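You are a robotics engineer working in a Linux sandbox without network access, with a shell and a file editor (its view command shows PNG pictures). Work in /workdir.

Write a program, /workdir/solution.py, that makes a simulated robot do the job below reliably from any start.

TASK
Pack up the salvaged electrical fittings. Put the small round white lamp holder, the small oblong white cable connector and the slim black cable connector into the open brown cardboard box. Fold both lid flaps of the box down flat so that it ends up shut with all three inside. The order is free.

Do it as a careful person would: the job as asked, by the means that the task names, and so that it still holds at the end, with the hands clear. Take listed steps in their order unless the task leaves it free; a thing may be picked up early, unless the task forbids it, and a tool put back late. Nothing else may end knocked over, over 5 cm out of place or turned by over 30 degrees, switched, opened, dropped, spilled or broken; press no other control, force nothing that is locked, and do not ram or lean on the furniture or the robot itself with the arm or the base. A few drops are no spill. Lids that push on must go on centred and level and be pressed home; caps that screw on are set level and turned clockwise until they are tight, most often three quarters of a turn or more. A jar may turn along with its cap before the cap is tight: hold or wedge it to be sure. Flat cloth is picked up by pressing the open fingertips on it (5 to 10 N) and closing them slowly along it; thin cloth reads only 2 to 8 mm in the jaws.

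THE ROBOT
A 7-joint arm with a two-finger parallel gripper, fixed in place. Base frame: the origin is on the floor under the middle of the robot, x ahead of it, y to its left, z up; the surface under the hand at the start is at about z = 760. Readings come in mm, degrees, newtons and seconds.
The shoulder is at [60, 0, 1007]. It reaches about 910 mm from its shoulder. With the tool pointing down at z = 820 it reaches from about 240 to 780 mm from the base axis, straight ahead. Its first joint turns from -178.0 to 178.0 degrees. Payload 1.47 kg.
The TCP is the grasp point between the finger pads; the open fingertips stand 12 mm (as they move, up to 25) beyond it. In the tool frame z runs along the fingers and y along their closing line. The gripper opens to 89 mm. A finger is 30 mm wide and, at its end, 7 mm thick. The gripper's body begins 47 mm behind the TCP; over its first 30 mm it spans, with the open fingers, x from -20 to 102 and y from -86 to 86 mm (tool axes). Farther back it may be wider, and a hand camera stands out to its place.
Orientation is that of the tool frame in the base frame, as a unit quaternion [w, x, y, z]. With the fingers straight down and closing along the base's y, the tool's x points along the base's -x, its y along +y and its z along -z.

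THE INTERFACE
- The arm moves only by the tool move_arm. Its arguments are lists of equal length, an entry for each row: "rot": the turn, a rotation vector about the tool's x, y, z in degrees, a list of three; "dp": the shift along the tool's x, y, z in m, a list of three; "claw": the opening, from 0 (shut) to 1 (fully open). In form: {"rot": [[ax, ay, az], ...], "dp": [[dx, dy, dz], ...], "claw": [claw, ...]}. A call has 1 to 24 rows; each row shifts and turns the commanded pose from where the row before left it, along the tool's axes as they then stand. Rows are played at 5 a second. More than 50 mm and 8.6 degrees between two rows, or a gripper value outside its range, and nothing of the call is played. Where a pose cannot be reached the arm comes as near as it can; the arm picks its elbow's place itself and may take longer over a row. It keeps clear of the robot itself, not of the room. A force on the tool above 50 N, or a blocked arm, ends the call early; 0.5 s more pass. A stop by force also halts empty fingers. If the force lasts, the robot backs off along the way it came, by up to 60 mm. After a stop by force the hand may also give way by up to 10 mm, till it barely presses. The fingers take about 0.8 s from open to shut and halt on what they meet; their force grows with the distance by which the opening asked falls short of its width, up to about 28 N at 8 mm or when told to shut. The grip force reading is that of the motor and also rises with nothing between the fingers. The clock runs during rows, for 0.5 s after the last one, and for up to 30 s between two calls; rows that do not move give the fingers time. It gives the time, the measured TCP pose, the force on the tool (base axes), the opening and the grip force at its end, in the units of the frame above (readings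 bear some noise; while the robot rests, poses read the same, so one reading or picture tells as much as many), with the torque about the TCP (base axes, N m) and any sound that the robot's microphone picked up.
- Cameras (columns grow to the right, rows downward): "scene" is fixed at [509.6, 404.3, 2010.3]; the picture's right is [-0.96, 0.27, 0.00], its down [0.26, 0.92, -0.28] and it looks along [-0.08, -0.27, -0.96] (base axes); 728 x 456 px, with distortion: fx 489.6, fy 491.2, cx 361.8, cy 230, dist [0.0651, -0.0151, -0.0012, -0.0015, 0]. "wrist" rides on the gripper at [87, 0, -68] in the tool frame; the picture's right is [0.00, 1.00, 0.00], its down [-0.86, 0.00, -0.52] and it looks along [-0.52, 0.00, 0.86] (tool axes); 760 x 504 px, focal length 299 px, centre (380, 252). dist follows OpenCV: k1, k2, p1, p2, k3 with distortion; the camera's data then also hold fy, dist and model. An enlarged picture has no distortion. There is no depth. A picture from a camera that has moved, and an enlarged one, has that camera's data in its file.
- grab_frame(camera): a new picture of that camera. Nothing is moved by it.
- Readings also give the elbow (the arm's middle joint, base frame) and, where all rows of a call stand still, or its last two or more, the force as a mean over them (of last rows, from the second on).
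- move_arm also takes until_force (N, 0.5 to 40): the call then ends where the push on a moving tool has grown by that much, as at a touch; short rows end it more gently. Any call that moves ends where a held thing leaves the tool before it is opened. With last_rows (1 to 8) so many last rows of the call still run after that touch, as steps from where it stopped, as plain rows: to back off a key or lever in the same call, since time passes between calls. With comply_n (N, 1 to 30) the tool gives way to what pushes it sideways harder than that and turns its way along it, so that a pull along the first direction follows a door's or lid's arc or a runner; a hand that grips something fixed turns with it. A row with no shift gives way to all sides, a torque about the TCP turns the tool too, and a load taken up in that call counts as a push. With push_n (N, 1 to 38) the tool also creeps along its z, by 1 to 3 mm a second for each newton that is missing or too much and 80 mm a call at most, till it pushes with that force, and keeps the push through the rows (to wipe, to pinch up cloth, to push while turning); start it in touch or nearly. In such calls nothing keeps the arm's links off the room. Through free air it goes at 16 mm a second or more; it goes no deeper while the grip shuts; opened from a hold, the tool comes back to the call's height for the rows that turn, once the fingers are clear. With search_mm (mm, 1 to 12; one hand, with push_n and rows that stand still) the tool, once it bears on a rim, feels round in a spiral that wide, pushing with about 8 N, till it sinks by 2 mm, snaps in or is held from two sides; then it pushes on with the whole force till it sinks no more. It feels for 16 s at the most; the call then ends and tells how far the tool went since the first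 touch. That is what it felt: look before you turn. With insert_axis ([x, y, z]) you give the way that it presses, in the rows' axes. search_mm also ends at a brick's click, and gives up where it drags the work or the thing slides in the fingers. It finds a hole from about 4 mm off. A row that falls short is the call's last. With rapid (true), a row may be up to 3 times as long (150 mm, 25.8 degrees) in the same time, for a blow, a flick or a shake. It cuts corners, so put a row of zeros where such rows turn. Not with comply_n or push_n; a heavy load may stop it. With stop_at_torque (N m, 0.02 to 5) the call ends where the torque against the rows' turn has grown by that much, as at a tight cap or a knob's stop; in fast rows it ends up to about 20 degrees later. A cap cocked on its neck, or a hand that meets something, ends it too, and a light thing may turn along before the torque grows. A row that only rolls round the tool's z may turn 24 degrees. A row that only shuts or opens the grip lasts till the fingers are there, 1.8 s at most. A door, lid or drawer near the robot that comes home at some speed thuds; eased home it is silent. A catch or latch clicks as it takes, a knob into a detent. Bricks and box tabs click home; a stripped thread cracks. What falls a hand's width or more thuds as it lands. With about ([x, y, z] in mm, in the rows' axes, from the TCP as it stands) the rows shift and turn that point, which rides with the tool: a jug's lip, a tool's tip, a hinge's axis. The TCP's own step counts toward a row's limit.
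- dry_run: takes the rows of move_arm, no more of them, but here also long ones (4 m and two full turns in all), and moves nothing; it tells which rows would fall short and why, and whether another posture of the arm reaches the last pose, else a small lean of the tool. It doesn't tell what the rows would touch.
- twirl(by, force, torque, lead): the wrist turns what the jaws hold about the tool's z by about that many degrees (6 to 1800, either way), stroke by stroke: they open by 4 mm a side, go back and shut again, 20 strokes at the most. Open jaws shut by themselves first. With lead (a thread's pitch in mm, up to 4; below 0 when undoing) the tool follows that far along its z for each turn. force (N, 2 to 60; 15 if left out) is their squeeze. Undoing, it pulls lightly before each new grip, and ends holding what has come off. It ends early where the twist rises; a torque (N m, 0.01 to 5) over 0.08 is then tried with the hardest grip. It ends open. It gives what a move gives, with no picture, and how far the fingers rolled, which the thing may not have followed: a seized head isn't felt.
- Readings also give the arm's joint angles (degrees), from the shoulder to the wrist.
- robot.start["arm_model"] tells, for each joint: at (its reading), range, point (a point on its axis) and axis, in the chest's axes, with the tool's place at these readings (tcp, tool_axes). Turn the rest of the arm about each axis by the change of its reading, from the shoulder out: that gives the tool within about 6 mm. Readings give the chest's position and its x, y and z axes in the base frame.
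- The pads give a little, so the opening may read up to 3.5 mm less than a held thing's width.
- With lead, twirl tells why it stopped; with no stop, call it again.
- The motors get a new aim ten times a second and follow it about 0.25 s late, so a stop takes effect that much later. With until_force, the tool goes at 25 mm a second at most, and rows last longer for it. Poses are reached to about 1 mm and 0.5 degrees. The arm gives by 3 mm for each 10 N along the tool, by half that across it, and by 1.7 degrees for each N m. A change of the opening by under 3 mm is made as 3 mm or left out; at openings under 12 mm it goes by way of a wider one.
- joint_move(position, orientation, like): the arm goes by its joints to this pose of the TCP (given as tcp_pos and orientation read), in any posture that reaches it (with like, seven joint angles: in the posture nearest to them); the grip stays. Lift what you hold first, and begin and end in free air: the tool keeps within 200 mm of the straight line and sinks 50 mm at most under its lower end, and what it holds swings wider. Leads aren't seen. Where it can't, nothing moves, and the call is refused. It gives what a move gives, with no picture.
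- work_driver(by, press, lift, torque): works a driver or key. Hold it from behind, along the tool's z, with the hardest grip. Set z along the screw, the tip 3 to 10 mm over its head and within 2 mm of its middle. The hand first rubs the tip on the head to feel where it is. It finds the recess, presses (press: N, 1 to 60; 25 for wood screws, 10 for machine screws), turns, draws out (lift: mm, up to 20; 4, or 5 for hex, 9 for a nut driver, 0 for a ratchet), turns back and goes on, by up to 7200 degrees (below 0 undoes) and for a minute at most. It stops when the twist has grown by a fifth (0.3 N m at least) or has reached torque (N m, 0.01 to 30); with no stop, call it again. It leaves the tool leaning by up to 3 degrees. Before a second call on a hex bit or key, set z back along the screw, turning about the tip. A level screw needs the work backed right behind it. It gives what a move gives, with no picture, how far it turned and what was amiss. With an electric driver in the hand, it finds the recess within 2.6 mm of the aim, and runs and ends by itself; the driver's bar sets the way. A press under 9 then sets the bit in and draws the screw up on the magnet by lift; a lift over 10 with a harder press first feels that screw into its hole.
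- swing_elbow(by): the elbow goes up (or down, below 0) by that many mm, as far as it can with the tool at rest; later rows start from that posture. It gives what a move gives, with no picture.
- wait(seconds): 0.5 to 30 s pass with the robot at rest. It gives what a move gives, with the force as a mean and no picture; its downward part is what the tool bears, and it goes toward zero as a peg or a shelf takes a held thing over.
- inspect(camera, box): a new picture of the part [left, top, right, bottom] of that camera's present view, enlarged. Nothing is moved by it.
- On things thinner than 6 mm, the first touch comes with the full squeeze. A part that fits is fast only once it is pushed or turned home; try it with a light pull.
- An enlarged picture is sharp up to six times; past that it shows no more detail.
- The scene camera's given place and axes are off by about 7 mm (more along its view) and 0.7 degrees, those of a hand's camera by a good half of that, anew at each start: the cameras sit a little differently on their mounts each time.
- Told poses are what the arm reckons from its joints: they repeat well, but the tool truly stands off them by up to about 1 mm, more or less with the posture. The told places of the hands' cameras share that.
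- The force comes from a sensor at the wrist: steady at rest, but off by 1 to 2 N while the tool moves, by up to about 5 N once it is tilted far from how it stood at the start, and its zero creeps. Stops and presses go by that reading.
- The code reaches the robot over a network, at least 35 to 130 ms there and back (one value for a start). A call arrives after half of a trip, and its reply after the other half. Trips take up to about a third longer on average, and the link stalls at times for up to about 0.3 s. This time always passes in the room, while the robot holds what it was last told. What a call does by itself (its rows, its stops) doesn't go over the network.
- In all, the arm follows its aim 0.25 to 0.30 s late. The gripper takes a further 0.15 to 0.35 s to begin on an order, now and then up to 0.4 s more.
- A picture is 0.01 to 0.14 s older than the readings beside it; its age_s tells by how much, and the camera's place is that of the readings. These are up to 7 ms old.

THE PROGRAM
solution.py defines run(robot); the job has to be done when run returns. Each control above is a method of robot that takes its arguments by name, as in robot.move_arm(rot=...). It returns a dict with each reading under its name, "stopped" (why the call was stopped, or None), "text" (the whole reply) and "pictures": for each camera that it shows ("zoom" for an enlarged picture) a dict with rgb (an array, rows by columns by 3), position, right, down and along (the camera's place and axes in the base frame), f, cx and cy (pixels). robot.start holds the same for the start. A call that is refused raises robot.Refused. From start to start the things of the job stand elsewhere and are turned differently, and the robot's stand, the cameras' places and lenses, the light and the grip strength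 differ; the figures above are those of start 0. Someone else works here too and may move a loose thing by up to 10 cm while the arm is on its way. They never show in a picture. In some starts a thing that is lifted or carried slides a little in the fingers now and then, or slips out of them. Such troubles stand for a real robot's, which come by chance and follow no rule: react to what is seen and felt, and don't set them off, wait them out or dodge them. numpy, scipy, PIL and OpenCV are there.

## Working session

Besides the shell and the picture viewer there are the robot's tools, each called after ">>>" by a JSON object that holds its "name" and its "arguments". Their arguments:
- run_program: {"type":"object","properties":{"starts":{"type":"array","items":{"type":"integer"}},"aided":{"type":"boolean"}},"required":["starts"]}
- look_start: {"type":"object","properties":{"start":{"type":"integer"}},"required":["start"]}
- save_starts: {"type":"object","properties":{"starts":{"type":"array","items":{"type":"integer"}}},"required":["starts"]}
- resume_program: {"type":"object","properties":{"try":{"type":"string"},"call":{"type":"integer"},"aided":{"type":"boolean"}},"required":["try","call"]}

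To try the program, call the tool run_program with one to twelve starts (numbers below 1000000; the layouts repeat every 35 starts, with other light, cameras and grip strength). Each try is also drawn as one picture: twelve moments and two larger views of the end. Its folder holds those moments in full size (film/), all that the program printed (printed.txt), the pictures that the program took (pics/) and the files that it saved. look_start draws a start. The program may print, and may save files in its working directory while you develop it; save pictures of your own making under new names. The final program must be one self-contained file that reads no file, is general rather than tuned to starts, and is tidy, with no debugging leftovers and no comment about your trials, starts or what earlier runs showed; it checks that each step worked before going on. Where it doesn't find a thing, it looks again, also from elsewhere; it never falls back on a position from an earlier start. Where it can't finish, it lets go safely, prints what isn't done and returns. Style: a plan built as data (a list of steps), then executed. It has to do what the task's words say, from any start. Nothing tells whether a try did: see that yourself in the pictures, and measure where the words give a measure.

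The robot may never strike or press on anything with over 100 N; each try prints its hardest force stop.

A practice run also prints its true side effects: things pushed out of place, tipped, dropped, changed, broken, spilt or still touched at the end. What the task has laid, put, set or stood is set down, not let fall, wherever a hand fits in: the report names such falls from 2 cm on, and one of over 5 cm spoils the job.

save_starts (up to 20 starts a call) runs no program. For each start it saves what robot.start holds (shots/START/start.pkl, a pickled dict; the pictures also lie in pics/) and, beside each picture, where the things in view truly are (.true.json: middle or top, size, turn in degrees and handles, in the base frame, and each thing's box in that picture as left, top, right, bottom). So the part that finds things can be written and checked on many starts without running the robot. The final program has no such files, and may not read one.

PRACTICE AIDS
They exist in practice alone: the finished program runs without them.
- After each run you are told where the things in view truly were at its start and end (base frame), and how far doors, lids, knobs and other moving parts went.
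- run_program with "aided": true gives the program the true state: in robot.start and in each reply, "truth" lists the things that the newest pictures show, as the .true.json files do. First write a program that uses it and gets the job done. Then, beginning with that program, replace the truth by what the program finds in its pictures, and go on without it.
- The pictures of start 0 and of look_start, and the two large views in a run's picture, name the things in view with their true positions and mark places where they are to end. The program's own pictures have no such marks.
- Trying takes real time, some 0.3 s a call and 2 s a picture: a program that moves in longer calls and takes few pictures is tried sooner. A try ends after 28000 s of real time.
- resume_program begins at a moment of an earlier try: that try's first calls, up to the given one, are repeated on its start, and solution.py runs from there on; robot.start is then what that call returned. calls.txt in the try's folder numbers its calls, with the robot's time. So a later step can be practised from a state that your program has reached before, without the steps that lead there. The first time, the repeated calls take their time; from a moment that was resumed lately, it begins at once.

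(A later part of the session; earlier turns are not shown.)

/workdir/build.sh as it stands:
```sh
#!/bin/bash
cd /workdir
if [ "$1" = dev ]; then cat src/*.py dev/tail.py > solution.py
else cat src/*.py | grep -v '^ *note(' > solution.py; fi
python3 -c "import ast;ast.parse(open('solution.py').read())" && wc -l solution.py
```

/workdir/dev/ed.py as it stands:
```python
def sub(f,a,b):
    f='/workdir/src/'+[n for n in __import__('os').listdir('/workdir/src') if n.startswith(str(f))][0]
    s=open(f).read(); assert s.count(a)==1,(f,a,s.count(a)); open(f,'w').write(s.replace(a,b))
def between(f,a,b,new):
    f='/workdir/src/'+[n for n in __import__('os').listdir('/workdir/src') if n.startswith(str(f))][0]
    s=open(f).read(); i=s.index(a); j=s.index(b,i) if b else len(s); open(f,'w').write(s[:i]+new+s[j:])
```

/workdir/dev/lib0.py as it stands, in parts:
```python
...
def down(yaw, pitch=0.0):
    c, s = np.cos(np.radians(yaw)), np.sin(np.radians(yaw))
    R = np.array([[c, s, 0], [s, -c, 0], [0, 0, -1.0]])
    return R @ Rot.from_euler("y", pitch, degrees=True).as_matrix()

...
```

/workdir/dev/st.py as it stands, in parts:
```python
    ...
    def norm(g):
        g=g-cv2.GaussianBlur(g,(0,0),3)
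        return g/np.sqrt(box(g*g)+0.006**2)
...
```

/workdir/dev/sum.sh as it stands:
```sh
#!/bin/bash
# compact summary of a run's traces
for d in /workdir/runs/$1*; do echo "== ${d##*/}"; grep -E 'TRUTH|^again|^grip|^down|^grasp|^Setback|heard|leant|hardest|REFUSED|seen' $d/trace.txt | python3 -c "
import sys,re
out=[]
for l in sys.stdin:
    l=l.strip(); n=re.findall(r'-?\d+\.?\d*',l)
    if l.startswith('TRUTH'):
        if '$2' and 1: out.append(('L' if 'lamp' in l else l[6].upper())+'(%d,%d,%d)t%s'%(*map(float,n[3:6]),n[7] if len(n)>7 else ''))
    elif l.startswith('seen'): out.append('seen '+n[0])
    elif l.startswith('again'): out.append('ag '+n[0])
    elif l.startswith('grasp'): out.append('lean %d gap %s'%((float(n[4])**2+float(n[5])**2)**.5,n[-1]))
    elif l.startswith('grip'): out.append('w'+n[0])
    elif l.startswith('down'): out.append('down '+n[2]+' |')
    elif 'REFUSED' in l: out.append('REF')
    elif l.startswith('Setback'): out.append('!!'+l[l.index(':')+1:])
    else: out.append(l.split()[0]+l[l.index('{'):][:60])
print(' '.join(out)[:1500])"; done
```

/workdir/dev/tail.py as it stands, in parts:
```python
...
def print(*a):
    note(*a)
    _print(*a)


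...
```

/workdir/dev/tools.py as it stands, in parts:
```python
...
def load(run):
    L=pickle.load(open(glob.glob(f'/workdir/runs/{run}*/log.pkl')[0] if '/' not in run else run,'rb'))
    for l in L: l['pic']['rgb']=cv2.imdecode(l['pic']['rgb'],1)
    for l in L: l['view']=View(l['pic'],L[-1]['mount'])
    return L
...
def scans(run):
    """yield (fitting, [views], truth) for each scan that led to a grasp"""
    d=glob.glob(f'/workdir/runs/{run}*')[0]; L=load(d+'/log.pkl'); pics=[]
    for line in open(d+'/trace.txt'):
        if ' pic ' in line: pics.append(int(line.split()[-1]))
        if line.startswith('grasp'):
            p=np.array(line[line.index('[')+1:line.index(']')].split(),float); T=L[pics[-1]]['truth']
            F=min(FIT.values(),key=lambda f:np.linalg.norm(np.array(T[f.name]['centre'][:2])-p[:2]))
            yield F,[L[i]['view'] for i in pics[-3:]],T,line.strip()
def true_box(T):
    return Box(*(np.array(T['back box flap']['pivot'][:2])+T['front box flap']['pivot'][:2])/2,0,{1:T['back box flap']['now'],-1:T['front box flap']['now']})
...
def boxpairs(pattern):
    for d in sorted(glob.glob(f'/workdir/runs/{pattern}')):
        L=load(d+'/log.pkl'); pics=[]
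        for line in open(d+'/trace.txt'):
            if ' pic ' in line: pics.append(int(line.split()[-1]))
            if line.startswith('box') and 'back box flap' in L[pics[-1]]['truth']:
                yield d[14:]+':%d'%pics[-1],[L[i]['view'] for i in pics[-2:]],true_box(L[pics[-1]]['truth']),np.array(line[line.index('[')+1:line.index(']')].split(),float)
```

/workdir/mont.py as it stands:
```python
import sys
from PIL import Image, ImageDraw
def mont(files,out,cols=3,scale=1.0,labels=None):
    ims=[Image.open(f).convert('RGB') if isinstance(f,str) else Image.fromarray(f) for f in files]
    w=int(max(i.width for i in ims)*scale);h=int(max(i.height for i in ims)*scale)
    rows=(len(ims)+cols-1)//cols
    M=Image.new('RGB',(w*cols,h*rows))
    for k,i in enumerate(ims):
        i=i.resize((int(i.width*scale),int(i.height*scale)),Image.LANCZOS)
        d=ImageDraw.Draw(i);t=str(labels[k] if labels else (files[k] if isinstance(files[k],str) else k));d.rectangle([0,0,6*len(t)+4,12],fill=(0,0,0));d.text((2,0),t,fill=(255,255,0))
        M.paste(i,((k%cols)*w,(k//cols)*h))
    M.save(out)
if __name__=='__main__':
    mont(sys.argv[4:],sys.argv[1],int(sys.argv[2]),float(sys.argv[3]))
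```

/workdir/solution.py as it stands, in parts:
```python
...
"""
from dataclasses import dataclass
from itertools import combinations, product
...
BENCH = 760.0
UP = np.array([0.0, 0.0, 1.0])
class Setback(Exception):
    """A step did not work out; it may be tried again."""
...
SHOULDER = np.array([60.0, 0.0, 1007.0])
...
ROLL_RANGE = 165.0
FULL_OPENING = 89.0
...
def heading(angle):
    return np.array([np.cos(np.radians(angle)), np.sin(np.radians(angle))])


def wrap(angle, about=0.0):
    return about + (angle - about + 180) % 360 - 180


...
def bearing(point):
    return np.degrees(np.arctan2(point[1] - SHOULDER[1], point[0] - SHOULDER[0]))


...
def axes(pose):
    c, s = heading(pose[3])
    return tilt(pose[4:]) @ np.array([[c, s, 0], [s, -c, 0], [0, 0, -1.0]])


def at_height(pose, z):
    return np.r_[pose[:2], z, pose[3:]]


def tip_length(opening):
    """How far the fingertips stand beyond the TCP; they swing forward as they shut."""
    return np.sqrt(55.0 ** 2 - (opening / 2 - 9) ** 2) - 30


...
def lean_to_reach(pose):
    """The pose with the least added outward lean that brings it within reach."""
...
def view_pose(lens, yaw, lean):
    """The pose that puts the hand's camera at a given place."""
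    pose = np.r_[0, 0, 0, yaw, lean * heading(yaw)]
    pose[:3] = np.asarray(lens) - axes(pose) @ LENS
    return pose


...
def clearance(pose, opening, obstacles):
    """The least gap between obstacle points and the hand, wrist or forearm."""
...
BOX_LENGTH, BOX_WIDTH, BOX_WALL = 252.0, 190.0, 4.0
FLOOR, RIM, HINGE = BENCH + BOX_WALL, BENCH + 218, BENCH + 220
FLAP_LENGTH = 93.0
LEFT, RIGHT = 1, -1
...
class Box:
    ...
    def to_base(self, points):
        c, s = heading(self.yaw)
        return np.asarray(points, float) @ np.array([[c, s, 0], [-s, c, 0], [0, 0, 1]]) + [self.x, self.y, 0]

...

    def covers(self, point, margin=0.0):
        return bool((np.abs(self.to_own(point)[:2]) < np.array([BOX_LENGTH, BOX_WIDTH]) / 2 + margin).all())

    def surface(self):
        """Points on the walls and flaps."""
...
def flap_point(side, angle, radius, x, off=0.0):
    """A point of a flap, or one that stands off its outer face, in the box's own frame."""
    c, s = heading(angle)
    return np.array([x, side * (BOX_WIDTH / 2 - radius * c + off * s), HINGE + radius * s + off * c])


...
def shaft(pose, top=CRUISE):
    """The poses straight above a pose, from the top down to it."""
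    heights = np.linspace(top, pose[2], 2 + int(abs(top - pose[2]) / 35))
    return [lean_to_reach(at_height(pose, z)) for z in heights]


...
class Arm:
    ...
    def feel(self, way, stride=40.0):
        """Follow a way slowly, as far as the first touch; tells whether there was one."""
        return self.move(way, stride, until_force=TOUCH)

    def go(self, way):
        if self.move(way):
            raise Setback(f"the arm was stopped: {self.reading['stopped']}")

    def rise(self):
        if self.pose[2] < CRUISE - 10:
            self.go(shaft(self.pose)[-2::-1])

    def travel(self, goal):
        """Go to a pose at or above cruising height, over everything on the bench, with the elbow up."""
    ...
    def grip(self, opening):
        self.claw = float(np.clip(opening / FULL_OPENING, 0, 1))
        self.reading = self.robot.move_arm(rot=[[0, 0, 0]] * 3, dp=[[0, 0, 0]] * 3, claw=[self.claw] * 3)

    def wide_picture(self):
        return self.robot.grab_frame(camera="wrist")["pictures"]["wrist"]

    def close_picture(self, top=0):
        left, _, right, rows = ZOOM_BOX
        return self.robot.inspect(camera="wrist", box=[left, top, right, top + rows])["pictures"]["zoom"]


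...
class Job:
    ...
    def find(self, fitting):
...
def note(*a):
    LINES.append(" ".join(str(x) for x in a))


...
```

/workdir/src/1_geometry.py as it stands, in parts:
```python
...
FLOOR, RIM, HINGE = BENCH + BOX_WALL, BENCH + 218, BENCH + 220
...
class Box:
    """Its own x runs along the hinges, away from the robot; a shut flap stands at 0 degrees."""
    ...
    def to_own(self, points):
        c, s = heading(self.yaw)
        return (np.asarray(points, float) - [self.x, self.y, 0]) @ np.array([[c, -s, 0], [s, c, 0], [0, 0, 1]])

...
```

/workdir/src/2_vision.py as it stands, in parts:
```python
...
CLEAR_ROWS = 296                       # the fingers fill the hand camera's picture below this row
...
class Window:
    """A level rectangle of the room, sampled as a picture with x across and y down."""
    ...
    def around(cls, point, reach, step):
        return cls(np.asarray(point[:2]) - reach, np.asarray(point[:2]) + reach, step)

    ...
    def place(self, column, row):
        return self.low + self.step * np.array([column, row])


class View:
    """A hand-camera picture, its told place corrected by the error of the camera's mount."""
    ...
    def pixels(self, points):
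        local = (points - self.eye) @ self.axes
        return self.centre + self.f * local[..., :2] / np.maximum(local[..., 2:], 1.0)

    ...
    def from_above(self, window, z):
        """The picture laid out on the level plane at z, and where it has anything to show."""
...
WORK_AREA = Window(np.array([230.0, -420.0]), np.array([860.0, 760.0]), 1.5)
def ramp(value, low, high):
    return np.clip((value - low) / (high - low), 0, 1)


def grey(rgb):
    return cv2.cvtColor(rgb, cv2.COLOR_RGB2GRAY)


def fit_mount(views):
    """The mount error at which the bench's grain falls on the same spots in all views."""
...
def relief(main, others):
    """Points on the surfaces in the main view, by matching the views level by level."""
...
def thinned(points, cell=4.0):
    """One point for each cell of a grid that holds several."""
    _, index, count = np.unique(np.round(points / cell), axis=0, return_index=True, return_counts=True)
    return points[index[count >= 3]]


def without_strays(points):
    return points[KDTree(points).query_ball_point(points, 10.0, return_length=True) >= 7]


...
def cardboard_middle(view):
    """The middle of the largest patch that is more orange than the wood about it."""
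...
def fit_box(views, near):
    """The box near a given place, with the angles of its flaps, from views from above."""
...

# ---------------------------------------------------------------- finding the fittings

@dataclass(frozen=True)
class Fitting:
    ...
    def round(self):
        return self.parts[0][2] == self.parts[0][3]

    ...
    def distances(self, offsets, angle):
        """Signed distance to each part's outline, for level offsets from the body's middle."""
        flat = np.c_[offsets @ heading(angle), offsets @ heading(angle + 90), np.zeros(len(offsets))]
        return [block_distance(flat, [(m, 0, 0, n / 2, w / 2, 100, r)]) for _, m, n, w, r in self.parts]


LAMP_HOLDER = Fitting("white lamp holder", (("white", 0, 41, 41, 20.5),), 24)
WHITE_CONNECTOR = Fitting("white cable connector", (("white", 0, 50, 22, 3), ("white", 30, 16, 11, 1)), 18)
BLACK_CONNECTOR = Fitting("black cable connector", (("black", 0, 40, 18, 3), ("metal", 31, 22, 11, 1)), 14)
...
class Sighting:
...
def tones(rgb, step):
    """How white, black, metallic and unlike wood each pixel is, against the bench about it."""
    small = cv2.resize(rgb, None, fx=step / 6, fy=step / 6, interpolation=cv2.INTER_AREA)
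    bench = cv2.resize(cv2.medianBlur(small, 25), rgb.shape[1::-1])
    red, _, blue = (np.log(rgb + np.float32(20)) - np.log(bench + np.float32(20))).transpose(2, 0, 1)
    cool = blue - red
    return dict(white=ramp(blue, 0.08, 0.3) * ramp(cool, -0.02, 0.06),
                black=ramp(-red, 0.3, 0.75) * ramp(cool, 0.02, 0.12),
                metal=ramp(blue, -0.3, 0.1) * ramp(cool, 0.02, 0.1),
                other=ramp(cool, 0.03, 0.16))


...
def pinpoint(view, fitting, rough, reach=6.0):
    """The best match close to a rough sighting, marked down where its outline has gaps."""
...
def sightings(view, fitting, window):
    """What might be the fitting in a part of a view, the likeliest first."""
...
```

View /workdir/viz/m.png

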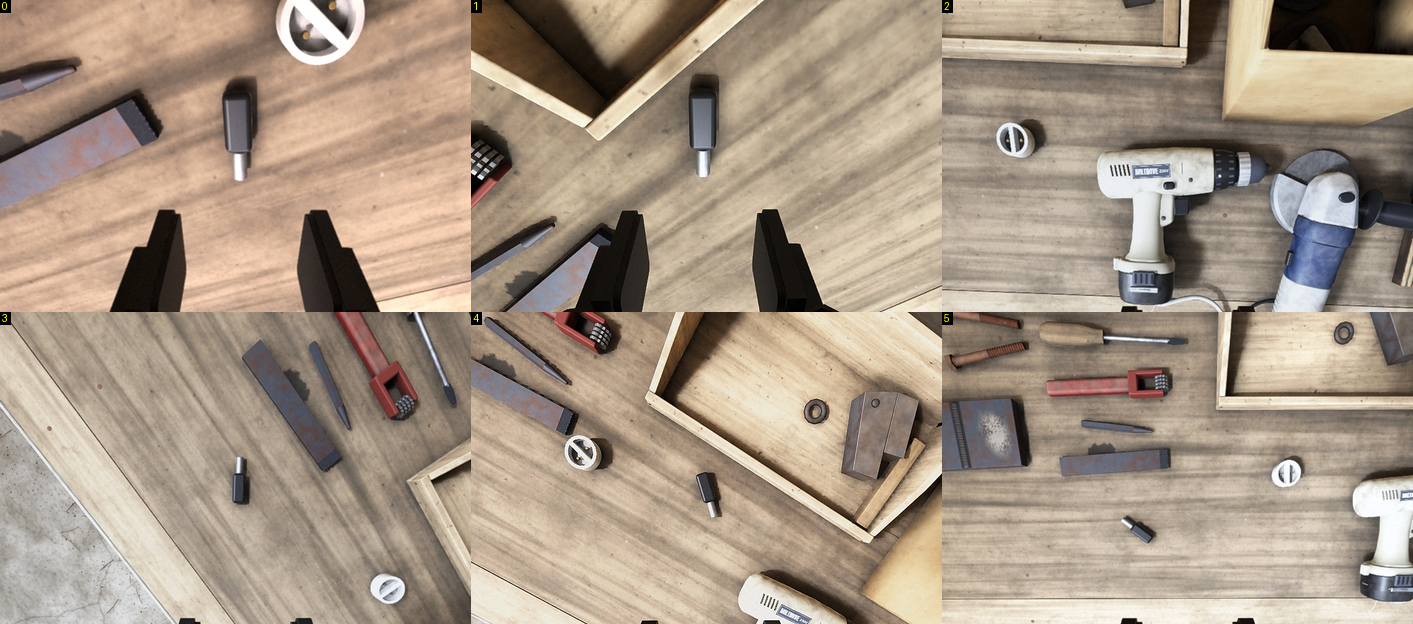

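```bash
cd /workdir; cat > dev/bench.py <<'E'
exec(open('/workdir/dev/tools.py').read())
import multiprocessing as mp
def cases(pattern,F):
    out=[]
    for d in sorted(glob.glob('/workdir/runs/'+pattern)):
        L=load(d+'/log.pkl'); pics=[]; kind={}
        for line in open(d+'/trace.txt'):
            if ' pic ' in line: pics.append(int(line.split()[-1]))
            k=line.split()[0]
            if k=='leads': kind[pics[-1]]=kind[pics[-2]]='look'
            if k=='seen': kind[pics[-1]]='scan'
            if k=='again': kind[pics[-1]]='hover'
        nlook=0
        for i,k in kind.items():
            t=L[i]['truth'].get(F.name)
            if not t or t['centre'][2]>775 or t['centre'][1]<0: continue
            c=np.array(t['centre']); u=L[i]['view'].pixels(c); vis=40<u[0]<720 and 40<u[1]<(465 if k!='hover' else 330)
            if k=='hover' and np.linalg.norm(np.array(L[i]['tcp'][:2])-c[:2])>40: continue
            if k=='look':
                nlook+=1
                if nlook>2: continue
            if vis or k!='hover': out.append((d[14:]+':%d'%i,k,L[i]['view'],c,vis,true_box(L[0]['truth']).y))
    return out
def one(a):
    tag,k,v,c,vis,by=CASES[a]
    S=sightings(v,F,WORK_AREA if k!='hover' else Window.around(c,60.,1.5))
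    tr=[s for s in S if np.linalg.norm(s.place-c[:2])<20]; o=[s for s in S if np.linalg.norm(s.place-c[:2])>=35]
    lo=[s for s in o if s.place[1]>by+310]; hi=[s for s in o if s.place[1]<=by+310]
    return tag,k,(tr[0].score if tr else 0) if vis else None,lo[0].score if lo else 0,hi[0].score if hi else 0
def report(name):
    cv2.setNumThreads(1)
    with mp.Pool(2) as p: R=p.map(one,range(len(CASES)))
    s=name+': '
    for k in ('look','scan','hover'):
        r=[x for x in R if x[1]==k]; t=sorted((x[2],x[0]) for x in r if x[2] is not None)
        s+='\n   %s n%d true %s (%s) low %s high %s'%(k,len(t),np.round(np.percentile([x[0] for x in t],[0,10,50]),2),t[0][1],np.round(np.percentile([x[3] for x in r],[50,100]),2),np.round(np.percentile([x[4] for x in r],[50,100]),2))
    print(s,flush=True)
E
cat > /tmp/b1.py <<'E'
exec(open('/workdir/dev/bench.py').read())
F=BLACK_CONNECTOR; CASES=cases('01[12]_*',F)
def mk(b0,b1,c0,c1,m0,m1):
    def tones(rgb, step):
        small = cv2.resize(rgb, None, fx=step / 6, fy=step / 6, interpolation=cv2.INTER_AREA)
        bench = cv2.resize(cv2.medianBlur(small, 25), rgb.shape[1::-1])
        red, _, blue = (np.log(rgb + np.float32(20)) - np.log(bench + np.float32(20))).transpose(2, 0, 1)
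        cool = blue - red
        return dict(black=ramp(-red, b0, b1) * ramp(cool, c0, c1), metal=ramp(blue, m0, m1) * ramp(cool, 0.02, 0.1), other=ramp(cool, 0.03, 0.16))
    return tones
for p in ((.3,.75,.02,.12,-.3,.1),(.15,.5,.02,.12,-.3,.1),(.15,.5,.06,.18,-.3,.1),(0,.4,.06,.18,-.45,-.1)):
    tones=mk(*p); report(str(p))
E
time python3 /tmp/b1.py; grep -E 'seen|^grasp' runs/010_start2/trace.txt | cut -c1-100 | head -12
```

```text
(0.3, 0.75, 0.02, 0.12, -0.3, 0.1): 
   look n18 true [0.   0.26 0.63] (012_start16:7) low [0.31 0.43] high [0.53 0.61]
   scan n20 true [0.43 0.58 0.71] (011_start8:16) low [0.33 0.39] high [0.18 0.65]
   hover n10 true [0.52 0.54 0.69] (012_start14:22) low [0.   0.26] high [0. 0.]
(0.15, 0.5, 0.02, 0.12, -0.3, 0.1): 
   look n18 true [0.   0.57 0.77] (011_start8:12) low [0.28 0.37] high [0.49 0.57]
   scan n20 true [0.66 0.67 0.8 ] (011_start8:16) low [0.37 0.44] high [0.26 0.67]
   hover n10 true [0.66 0.76 0.8 ] (012_start14:22) low [0.  0.3] high [0. 0.]
(0.15, 0.5, 0.06, 0.18, -0.3, 0.1): 
   look n18 true [0.41 0.52 0.74] (011_start8:12) low [0.13 0.32] high [0.49 0.58]
   scan n20 true [0.61 0.67 0.78] (012_start17:21) low [0.31 0.4 ] high [0.18 0.66]
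   hover n10 true [0.67 0.69 0.76] (012_start14:22) low [0.   0.28] high [0. 0.]
(0, 0.4, 0.06, 0.18, -0.45, -0.1): 
   look n18 true [0.61 0.7  0.79] (011_start8:12) low [0.46 0.53] high [0.46 0.56]
   scan n20 true [0.67 0.74 0.81] (012_start17:21) low [0.36 0.52] high [0.23 0.64]
   hover n10 true [0.79 0.8  0.81] (011_start4:24) low [0.   0.27] high [0. 0.]
  seen [  0.82 328.   303.5    0.  ] [10. 13.] 85 [-2.  0.] 267
grasp [331.  303.5 788.    0.    0.    0. ] 46 0.5 15.0
  seen [  0.49 449.5  112.    12.  ] [27. 45.] 36 [-1.  2.] 255
  seen [  0.39 399.    61.   210.  ] [46. 49.] 18 [30. 42.] 207
  seen [  0.31 483.   -11.5   87.  ] [53. 56.] 62 [26. 43.] 250
  seen [  0.3 457.5 -26.   -6. ] [52. 54.] 74 [ 3. 35.] 309
  seen [  0.29 344.5   58.5  240.  ] [70. 73.] 81 [38. 50.] 233
  seen [  0.24 332.    80.   267.  ] [70. 75.] 80 [ 3. 51.] 251
  seen [  0.21 556.   117.    51.  ] [16. 22.] 125 [-1.  2.] 386
  seen [   0.49  441.   -125.    189.  ] [16. 22.] 68 [1. 9.] 329
  seen [   0.51  430.5  -127.     12.  ] [15. 23.] 54 [ 0. 12.] 281
grasp [ 436.  -121.6  787.4  -78.     4.2  -19.6] 87.0 30.7 -4.1
real	1m57.595s
user	3m38.208s
sys	0m0.443s
```

```bash
cd /workdir; python3 - <<'E'
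exec(open('/workdir/dev/ed.py').read())
sub(2,'black=ramp(-red, 0.3, 0.75) * ramp(cool, 0.02, 0.12)','black=ramp(-red, 0.07, 0.45) * ramp(cool, 0.06, 0.18)')
sub(2,'metal=ramp(blue, -0.3, 0.1)','metal=ramp(blue, -0.35, 0.0)')
E
cat > /tmp/b2.py <<'E'
exec(open('/workdir/dev/tools.py').read())
def change(before,after,box):
    window=Window.around([box.x,box.y],130.,1.5)
    cols,rows=np.meshgrid(*map(np.arange,window.size))
    own=box.to_own(np.stack([window.low[0]+cols*window.step,window.low[1]+rows*window.step,0*cols],-1))
    floor=(abs(own[...,0])<112)&(abs(own[...,1])<80)
    maps=[]
    for a,b in zip(before,after):
        A,B=(cv2.GaussianBlur(np.log(grey(v.from_above(window,FLOOR+12)[0])+np.float32(10)),(0,0),1.5) for v in (a,b))
        B=B-np.median((B-A)[floor]); k=np.ones((3,3))
        d=np.maximum(np.maximum(B-cv2.dilate(A,k),cv2.erode(A,k)-B),0)
        maps.append(cv2.GaussianBlur(d,(0,0),3)*floor)
    m=np.minimum(*maps); return m,B
ims=[]
for run in ('011_start1','011_start4','011_start8','011_start9','012_start10','012_start11','012_start12','012_start14','012_start16','012_start17'):
    P=list(boxpairs(run)); r=[]
    for i,j in ((0,2),(2,4),(4,6),(6,7)):
        m,B=change(P[i][1],P[j][1],Box(*P[j][3][:3],{})); r.append(round(float(m.max()),3))
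        if run in('012_start10','012_start14'): ims.append(np.dstack([np.uint8(np.clip(m*1500,0,255)),np.uint8(np.clip((B-2.5)*120,0,255)),np.uint8(np.clip((B-2.5)*120,0,255))]))
    print(run,r)
mont(ims,'viz/m.png',8,1)
E
python3 /tmp/b2.py
```

```text
011_start1 [0.439, 0.266, 0.554, 0.059]
011_start4 [0.434, 0.437, 0.74, 0.175]
011_start8 [0.368, 0.373, 0.545, 0.06]
011_start9 [0.403, 0.303, 0.564, 0.027]
012_start10 [0.401, 0.34, 0.618, 0.036]
012_start11 [0.381, 0.198, 0.68, 0.047]
012_start12 [0.45, 0.397, 0.47, 0.092]
012_start14 [0.427, 0.441, 0.588, 0.026]
012_start16 [0.42, 0.332, 0.656, 0.025]
012_start17 [0.48, 0.406, 0.462, 0.034]
```

View /workdir/viz/m.png

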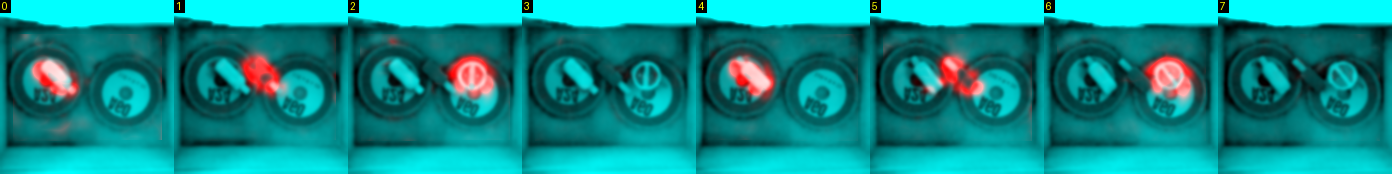

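```bash
cd /workdir; python3 - <<'E'
exec(open('/workdir/dev/ed.py').read())
sub(1,'''    def covers(self, point, margin=0.0):
        return bool((np.abs(self.to_own(point)[:2]) < np.array([BOX_LENGTH, BOX_WIDTH]) / 2 + margin).all())
''','''    def covers(self, places, margin=0.0):
        own = self.to_own(np.insert(places, 2, 0.0, axis=-1))[..., :2]
        return (np.abs(own) < np.array([BOX_LENGTH, BOX_WIDTH]) / 2 + margin).all(-1)
''')
sub(2,'''        return self.low + self.step * np.array([column, row])''','''        return self.low + self.step * np.stack([column, row], axis=-1)''')
sub(2,'''# ---------------------------------------------------------------- finding the fittings
''','''def floor_changed(box, before, after):
    """Whether pairs of views into the box agree that something new lies on its floor."""
    window = Window.around([box.x, box.y], 150.0, 1.5)
    floor = box.covers(window.place(*np.meshgrid(*map(np.arange, window.size))), -15)
    changes, play = [], np.ones((3, 3))
    for pair in zip(before, after):
        old, new = (cv2.GaussianBlur(np.log(grey(view.from_above(window, FLOOR + 12)[0]) + np.float32(10)), (0, 0), 1.5)
                    for view in pair)
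        new -= np.median((new - old)[floor])
        change = np.maximum(new - cv2.dilate(old, play), cv2.erode(old, play) - new).clip(0)
        changes.append(cv2.GaussianBlur(change, (0, 0), 3)[floor])
    note("change", round(float(np.min(changes, axis=0).max()), 2))
    return np.min(changes, axis=0).max() > 0.13


# ---------------------------------------------------------------- finding the fittings
''')
s=open('/workdir/src/2_vision.py').read()
s+='''

def with_ground(fitting, sighting, points):
    """The sighting with the level that it lies on; None if its height doesn't suit the fitting."""
    from_body = fitting.distances(points[:, :2] - sighting.place, sighting.angle)[0]
    top, about = points[from_body < 0, 2], points[(from_body > 6) & (from_body < 25), 2]
    if len(top) == 0 or len(about) == 0:
        return None
    ground = np.percentile(about, 25)
    ground = ground if BENCH + 4 < ground < BENCH + 15 else BENCH
    note("  seen", np.round([sighting.score, *sighting.place, sighting.angle], 2), round(np.percentile(top, 80) - BENCH), ground)
    if abs(np.percentile(top, 80) - ground - fitting.height) > 12:
        return None
    return Sighting(sighting.score, sighting.place, sighting.angle, ground)


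def obstacles_about(fitting, sighting, points):
    """The surface points that stand above the ground and are no part of the fitting."""
    apart = np.min(fitting.distances(points[:, :2] - sighting.place, sighting.angle), axis=0) > 9
    return without_strays(points[apart & (points[:, 2] > sighting.ground + 5)])
'''
open('/workdir/src/2_vision.py','w').write(s)
E
cat > src/4_grasp.py <<'E'


# ---------------------------------------------------------------- choosing where the hand goes down

TIP_GAP = 3.0                          # between the fingertips and the ground under a fitting
AMPLE_GAP = 12.0


@dataclass
class Approach:
    """A way to bring the hand straight down, with a cost for how awkward it is."""
    pose: np.ndarray
    width: float                       # of the fitting between the pads
    opening: float
    cost: float


def pinch_pose(place, ground, yaw, lean, width):
    """The pose with the pads about a place and the fingers' lowest corner just off the ground."""
    pose = np.r_[place, ground + tip_length(width), yaw, lean * heading(yaw)]
    corners = np.array(list(product((-16, 16), (-width / 2 - 7, width / 2 + 7), [tip_length(width)])))
    for _ in range(2):
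        pose = lean_to_reach(pose)
        pose[:2] = place - (tip_length(width) - 8) * axes(pose)[:2, 2]
        pose[2] = ground + TIP_GAP - (corners @ axes(pose)[2]).min()
    return pose


def grasps(fitting, sighting):
    """The ways to take a fitting: across its body, or failing that from end to end."""
    if fitting.round:
        holds = [(0.0, yaw, fitting.width, 0.0) for yaw in range(0, 360, 15)]
    else:
        back, front = fitting.ends
        holds = [(shift, sighting.angle + turn, fitting.width, abs(shift - 3) / 2)
                 for shift, turn in product((3, -5, 9), (0, 180))]
        holds += [((back + front) / 2, sighting.angle + turn, front - back, 25.0) for turn in (90, 270)]
    outward = bearing(sighting.place)
    for (shift, yaw, width, cost), lean, margin in product(holds, (0, -10, 10, -20, 20, -30, 30), (24, 12)):
        yaw = wrap(yaw, outward)
        if abs(yaw - outward) <= ROLL_RANGE:
            pose = pinch_pose(sighting.place + shift * heading(sighting.angle), sighting.ground, yaw, lean, width)
            askew = abs(pose[4:] @ heading(yaw + 90))
            cost += abs(lean) / 2 + askew + (24 - margin) / 4 + abs(yaw - outward) / 90
            yield Approach(pose, width, min(width + margin, FULL_OPENING), cost)


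def placings(box, spot, width):
    """The ways to bring a fitting to the floor of the box, at or near its spot (x, y, yaw in the box)."""
    for x, y, yaw in product((0, -15, 15, -40, 40, -80), (0, -10, 10), (0, -15, 15, -90, 90)):
        pose = box.pose(np.r_[spot[0] + x, spot[1] + y, FLOOR + tip_length(width) - 3, spot[2] + yaw, 0, 0])
        if abs(pose[3] - bearing(pose)) <= ROLL_RANGE:
            yield Approach(pose, width, width + 10, (abs(x) + abs(y) + abs(yaw) / 2) / 4)


def safest(approaches, obstacles):
    """The approach that is best by its cost and by the room about the hand on its way down."""
    best, least, room = None, np.inf, -np.inf
    for approach in sorted(approaches, key=lambda each: each.cost):
        if approach.cost >= least:
            break
        gap = AMPLE_GAP
        for pose in shaft(approach.pose)[::-1]:
            gap = min(gap, clearance(pose, approach.opening, obstacles))
            cost = approach.cost + (AMPLE_GAP - gap) ** 2 / 5
            if cost >= least:
                break
        else:
            best, least, room = approach, cost, gap
    note("approach", np.round(best.pose, 1), best.opening, round(best.cost, 1), round(room, 1))
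    if room < -3:
        raise Setback("there is no room for the hand")
    return best
E
cat > src/5_job.py <<'E'


# ---------------------------------------------------------------- the steps of the job

# The camera's place, the hand's yaw and its lean. The first looks ahead, to find the box.
SURVEY = [((500, -50, 1380), 0, 42), ((470, 0, 1330), 0, 25), ((470, 300, 1330), 0, 25),
          ((430, 250, 1230), 100, 8), ((430, 250, 1230), -60, 8)]
# The camera's places in a search; the second round is for what the first does not find.
LOOKOUTS = [[(450, 130, 1330), (450, 420, 1330)], [(600, 250, 1300), (450, -150, 1330), (400, 300, 1250)]]
SCAN_HEIGHT = BENCH + 470
LIKELY, CERTAIN = 0.4, 0.56            # scores of a sighting
TRIES = 6


class Job:
    def __init__(self, robot):
        self.arm = Arm(robot)
        self.mount = np.zeros(6)
        self.box = None
        self.floor_views = None        # into the box, from before the present fitting went in
        self.grasp = None              # the last one by which the present fitting was lifted
        self.set_down = False          # whether the present fitting has been let go on the box's floor

    @property
    def holding(self):
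        return self.grasp is not None and self.arm.claw == 0 and self.arm.opening > 3

    def look(self, pose):
        self.arm.travel(pose)
        return View(self.arm.close_picture(), self.mount)

    def look_at_box(self):
        near = np.array([self.box.x, self.box.y])
        views = [self.look(view_pose([*near + (-60, side), HINGE + 400], 0, 25)) for side in (50, -50)]
        self.box = fit_box(views, near)
        return views if np.linalg.norm([self.box.x, self.box.y] - near) < 20 else self.look_at_box()

    def survey(self):
        """Measure how the camera sits on its mount, and find the box."""
        views = []
        for place in SURVEY:
            self.arm.travel(view_pose(*place))
            views.append(View(self.arm.wide_picture(), self.mount, CLEAR_ROWS))
        self.mount = fit_mount(views)
        self.box = Box(*cardboard_middle(views[0]), 0.0, {})
        self.floor_views = self.look_at_box()

    def scan(self, fitting, place):
        """Look at a place from three sides; gives the fitting's sighting and what stands about it, or None."""
        yaw = bearing(place)
        out, across = heading(yaw), heading(yaw + 90)
        middle = SHOULDER[:2] + out * np.clip(np.linalg.norm(place - SHOULDER[:2]) - 20, 380, 680)
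        *others, main = (self.look(view_pose([*middle + shift, SCAN_HEIGHT], yaw, 18))
                         for shift in (-50 * (out + across), -50 * (out - across), 0))
        points = thinned(relief(main, others))
        for candidate in sightings(main, fitting, Window.around(place, 160.0, 1.5)):
            if candidate.score > CERTAIN and not self.box.covers(candidate.place):
                sighting = with_ground(fitting, candidate, points)
                if sighting:
                    return sighting, obstacles_about(fitting, sighting, points)
        return None

    def search(self, fitting):
        """Look over the bench and scan the likeliest places, till the fitting is found."""
        scanned = []
        for lookouts in LOOKOUTS:
            leads = [lead for lens in lookouts
                     for lead in sightings(self.look(view_pose(lens, 0, 18)), fitting, WORK_AREA)
                     if lead.score > LIKELY and not self.box.covers(lead.place)]
            leads.sort(key=lambda lead: -lead.score)
            note("leads", [np.round([each.score, *each.place], 2).tolist() for each in leads[:4]])
            for lead in leads[:6]:
                if all(np.linalg.norm(lead.place - place) > 80 for place in scanned):
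                    scanned.append(lead.place)
                    found = self.scan(fitting, lead.place)
                    if found:
                        return found
        return None

    def pick_up(self, fitting, sighting, obstacles):
        arm = self.arm
        grasp = safest(grasps(fitting, sighting), np.vstack([obstacles, self.box.surface()]))
        hover = at_height(grasp.pose, grasp.pose[2] + 105)
        arm.grip(grasp.opening)
        arm.travel(shaft(hover)[0])
        arm.go(shaft(hover))
        again = pinpoint(View(arm.close_picture(90), self.mount), fitting, sighting, 8.0)
        note("again", np.round([again.score, *(again.place - sighting.place), again.angle - sighting.angle], 2))
        if again.score < CERTAIN or np.linalg.norm(again.place - sighting.place) > 6:
            raise Setback(f"the {fitting.name} is no longer where it was")
        if arm.feel(shaft(grasp.pose, hover[2])):
            if arm.pose[2] > grasp.pose[2] + 6:
                raise Setback("the fingers met something")
            arm.go([at_height(arm.pose, arm.pose[2] + 2)])
        arm.grip(0)
        note("grip", arm.opening, np.round(arm.pose - grasp.pose, 1))
        if not grasp.width - 5.5 < arm.opening < grasp.width + 3:
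            arm.grip(grasp.opening)
            raise Setback(f"the fingers did not close on the {fitting.name}")
        self.grasp, self.set_down = grasp, False
        arm.rise()

    def lower(self, placing):
        """Bring what the hand holds straight down till it touches, let go and withdraw."""
        arm, lowest = self.arm, placing.pose
        near = at_height(lowest, lowest[2] + 46)
        arm.travel(shaft(lowest)[0])
        touched = arm.feel(shaft(near)) or arm.feel(shaft(lowest, near[2])[1:], 2.2)
        note("down", touched, np.round(arm.pose - lowest, 1), arm.opening, arm.reading["ft_force"], arm.reading["elbow"])
        if not self.holding:
            raise Setback("the fitting slipped from the fingers")
        if not touched or arm.pose[2] > lowest[2] + 60:
            raise Setback("the fitting did not come down on the floor")
        arm.grip(placing.opening)
        arm.go([pose for pose in shaft(lowest)[::-1] if pose[2] > arm.pose[2]])

    def pack(self, fitting, spot):
        """Bring a fitting into the box from wherever it is now."""
        found = None if self.holding else self.search(fitting)
        if found:
            self.pick_up(fitting, *found)
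        if self.holding:
            self.look_at_box()
            self.lower(safest(placings(self.box, spot, self.grasp.width), self.box.surface()))
            self.set_down = True
        elif self.grasp is None:
            raise Setback(f"the {fitting.name} is nowhere to be seen")
        views = self.look_at_box()
        if not floor_changed(self.box, self.floor_views, views) and (found or not self.set_down):
            raise Setback(f"the {fitting.name} is not to be seen in the box")
        self.floor_views, self.grasp, self.set_down = views, None, False

    def fold(self, side):
        """Sweep a flap down from behind with the shut fingertips, and ease it home."""
        def tips_at(own):
            tip = self.box.to_base(own)
            pose = lean_to_reach(np.r_[tip + tip_length(0) * UP, self.box.yaw, 0, 0])
            return np.r_[tip - tip_length(0) * axes(pose)[:, 2], pose[3:]]

        arm, x, radius = self.arm, -60, 65
        self.look_at_box()
        behind = tips_at(flap_point(side, max(self.box.flaps[side], 100), FLAP_LENGTH, x) + [0, side * 28, -38])
        sweep = [tips_at(flap_point(side, angle, radius, x, 9)) for angle in np.linspace(90, 5, 12)]
        home = tips_at(flap_point(side, 0, radius, x, -3))
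        arm.grip(0)
        arm.travel(shaft(behind)[0])
        if arm.feel(shaft(behind) + sweep):
            raise Setback("the fingers met something firm")
        touched = arm.feel([home], 0.9)
        note("fold", touched, np.round(arm.pose - home, 1), arm.reading["ft_force"])
        if not touched or arm.pose[2] > home[2] + 14:
            raise Setback("the flap did not come to lie on the rim")
        arm.rise()

    def see_shut(self):
        self.look_at_box()
        raised = [side for side, angle in self.box.flaps.items() if angle > 10]
        for side in raised:
            self.fold(side)
        if raised:
            raise Setback("a flap had come up again")

    def leave_off(self):
        """Put back what the hand holds, and take the hand clear."""
        if self.holding:
            self.lower(replace(self.grasp, pose=at_height(self.grasp.pose, self.grasp.pose[2] - 8)))
        self.arm.rise()


# The spots in the box lie to the right of its middle, where the forearm passes between the flaps.
PLAN = [
    ("survey the bench", Job.survey, ()),
    ("put the white cable connector into the box", Job.pack, (WHITE_CONNECTOR, (-44, -18, 45))),
    ("put the black cable connector into the box", Job.pack, (BLACK_CONNECTOR, (4, -18, 45))),
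    ("put the white lamp holder into the box", Job.pack, (LAMP_HOLDER, (52, -18, 135))),
    ("fold the left flap down", Job.fold, (LEFT,)),
    ("fold the right flap down", Job.fold, (RIGHT,)),
    ("see that the box stays shut", Job.see_shut, ()),
]


def attempt(job, title, step, arguments):
    """Try a step till it works; tells whether it did."""
    for _ in range(TRIES):
        try:
            step(job, *arguments)
            return True
        except (Setback, job.arm.robot.Refused) as setback:
            print(f"Setback ({title}): {setback}")
    return False


def run(robot):
    job = Job(robot)
    for number, entry in enumerate(PLAN):
        if not attempt(job, *entry):
            attempt(job, "let go safely", Job.leave_off, ())
            print("Not done:", "; ".join(title for title, _, _ in PLAN[number:]))
            return
    print("Done: the three fittings are in the box, and it is shut.")
E
python3 - <<'E'
exec(open('/workdir/dev/ed.py').read())
sub(1,'from dataclasses import dataclass','from dataclasses import dataclass, replace')
sub(2,'return Sighting(sighting.score, sighting.place, sighting.angle, ground)','return replace(sighting, ground=ground)')
E
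sed -i "s/\^grasp/^approach|^change|^fold/; s/elif l.startswith('grasp')/elif l.startswith('change'): out.append('ch '+n[0]+' |')\n    elif l.startswith('fold'): out.append('fold '+n[2])\n    elif l.startswith('approach')/; s/'down '+n\[2\]+' |'/'down '+n[2]/; s/l\[l.index('{'):\]\[:60\]/l[l.index('{'):][:18]/" dev/sum.sh; ./build.sh dev; python3 -m pyflakes solution.py 2>/dev/null | head
```

```text
1039 solution.py
```

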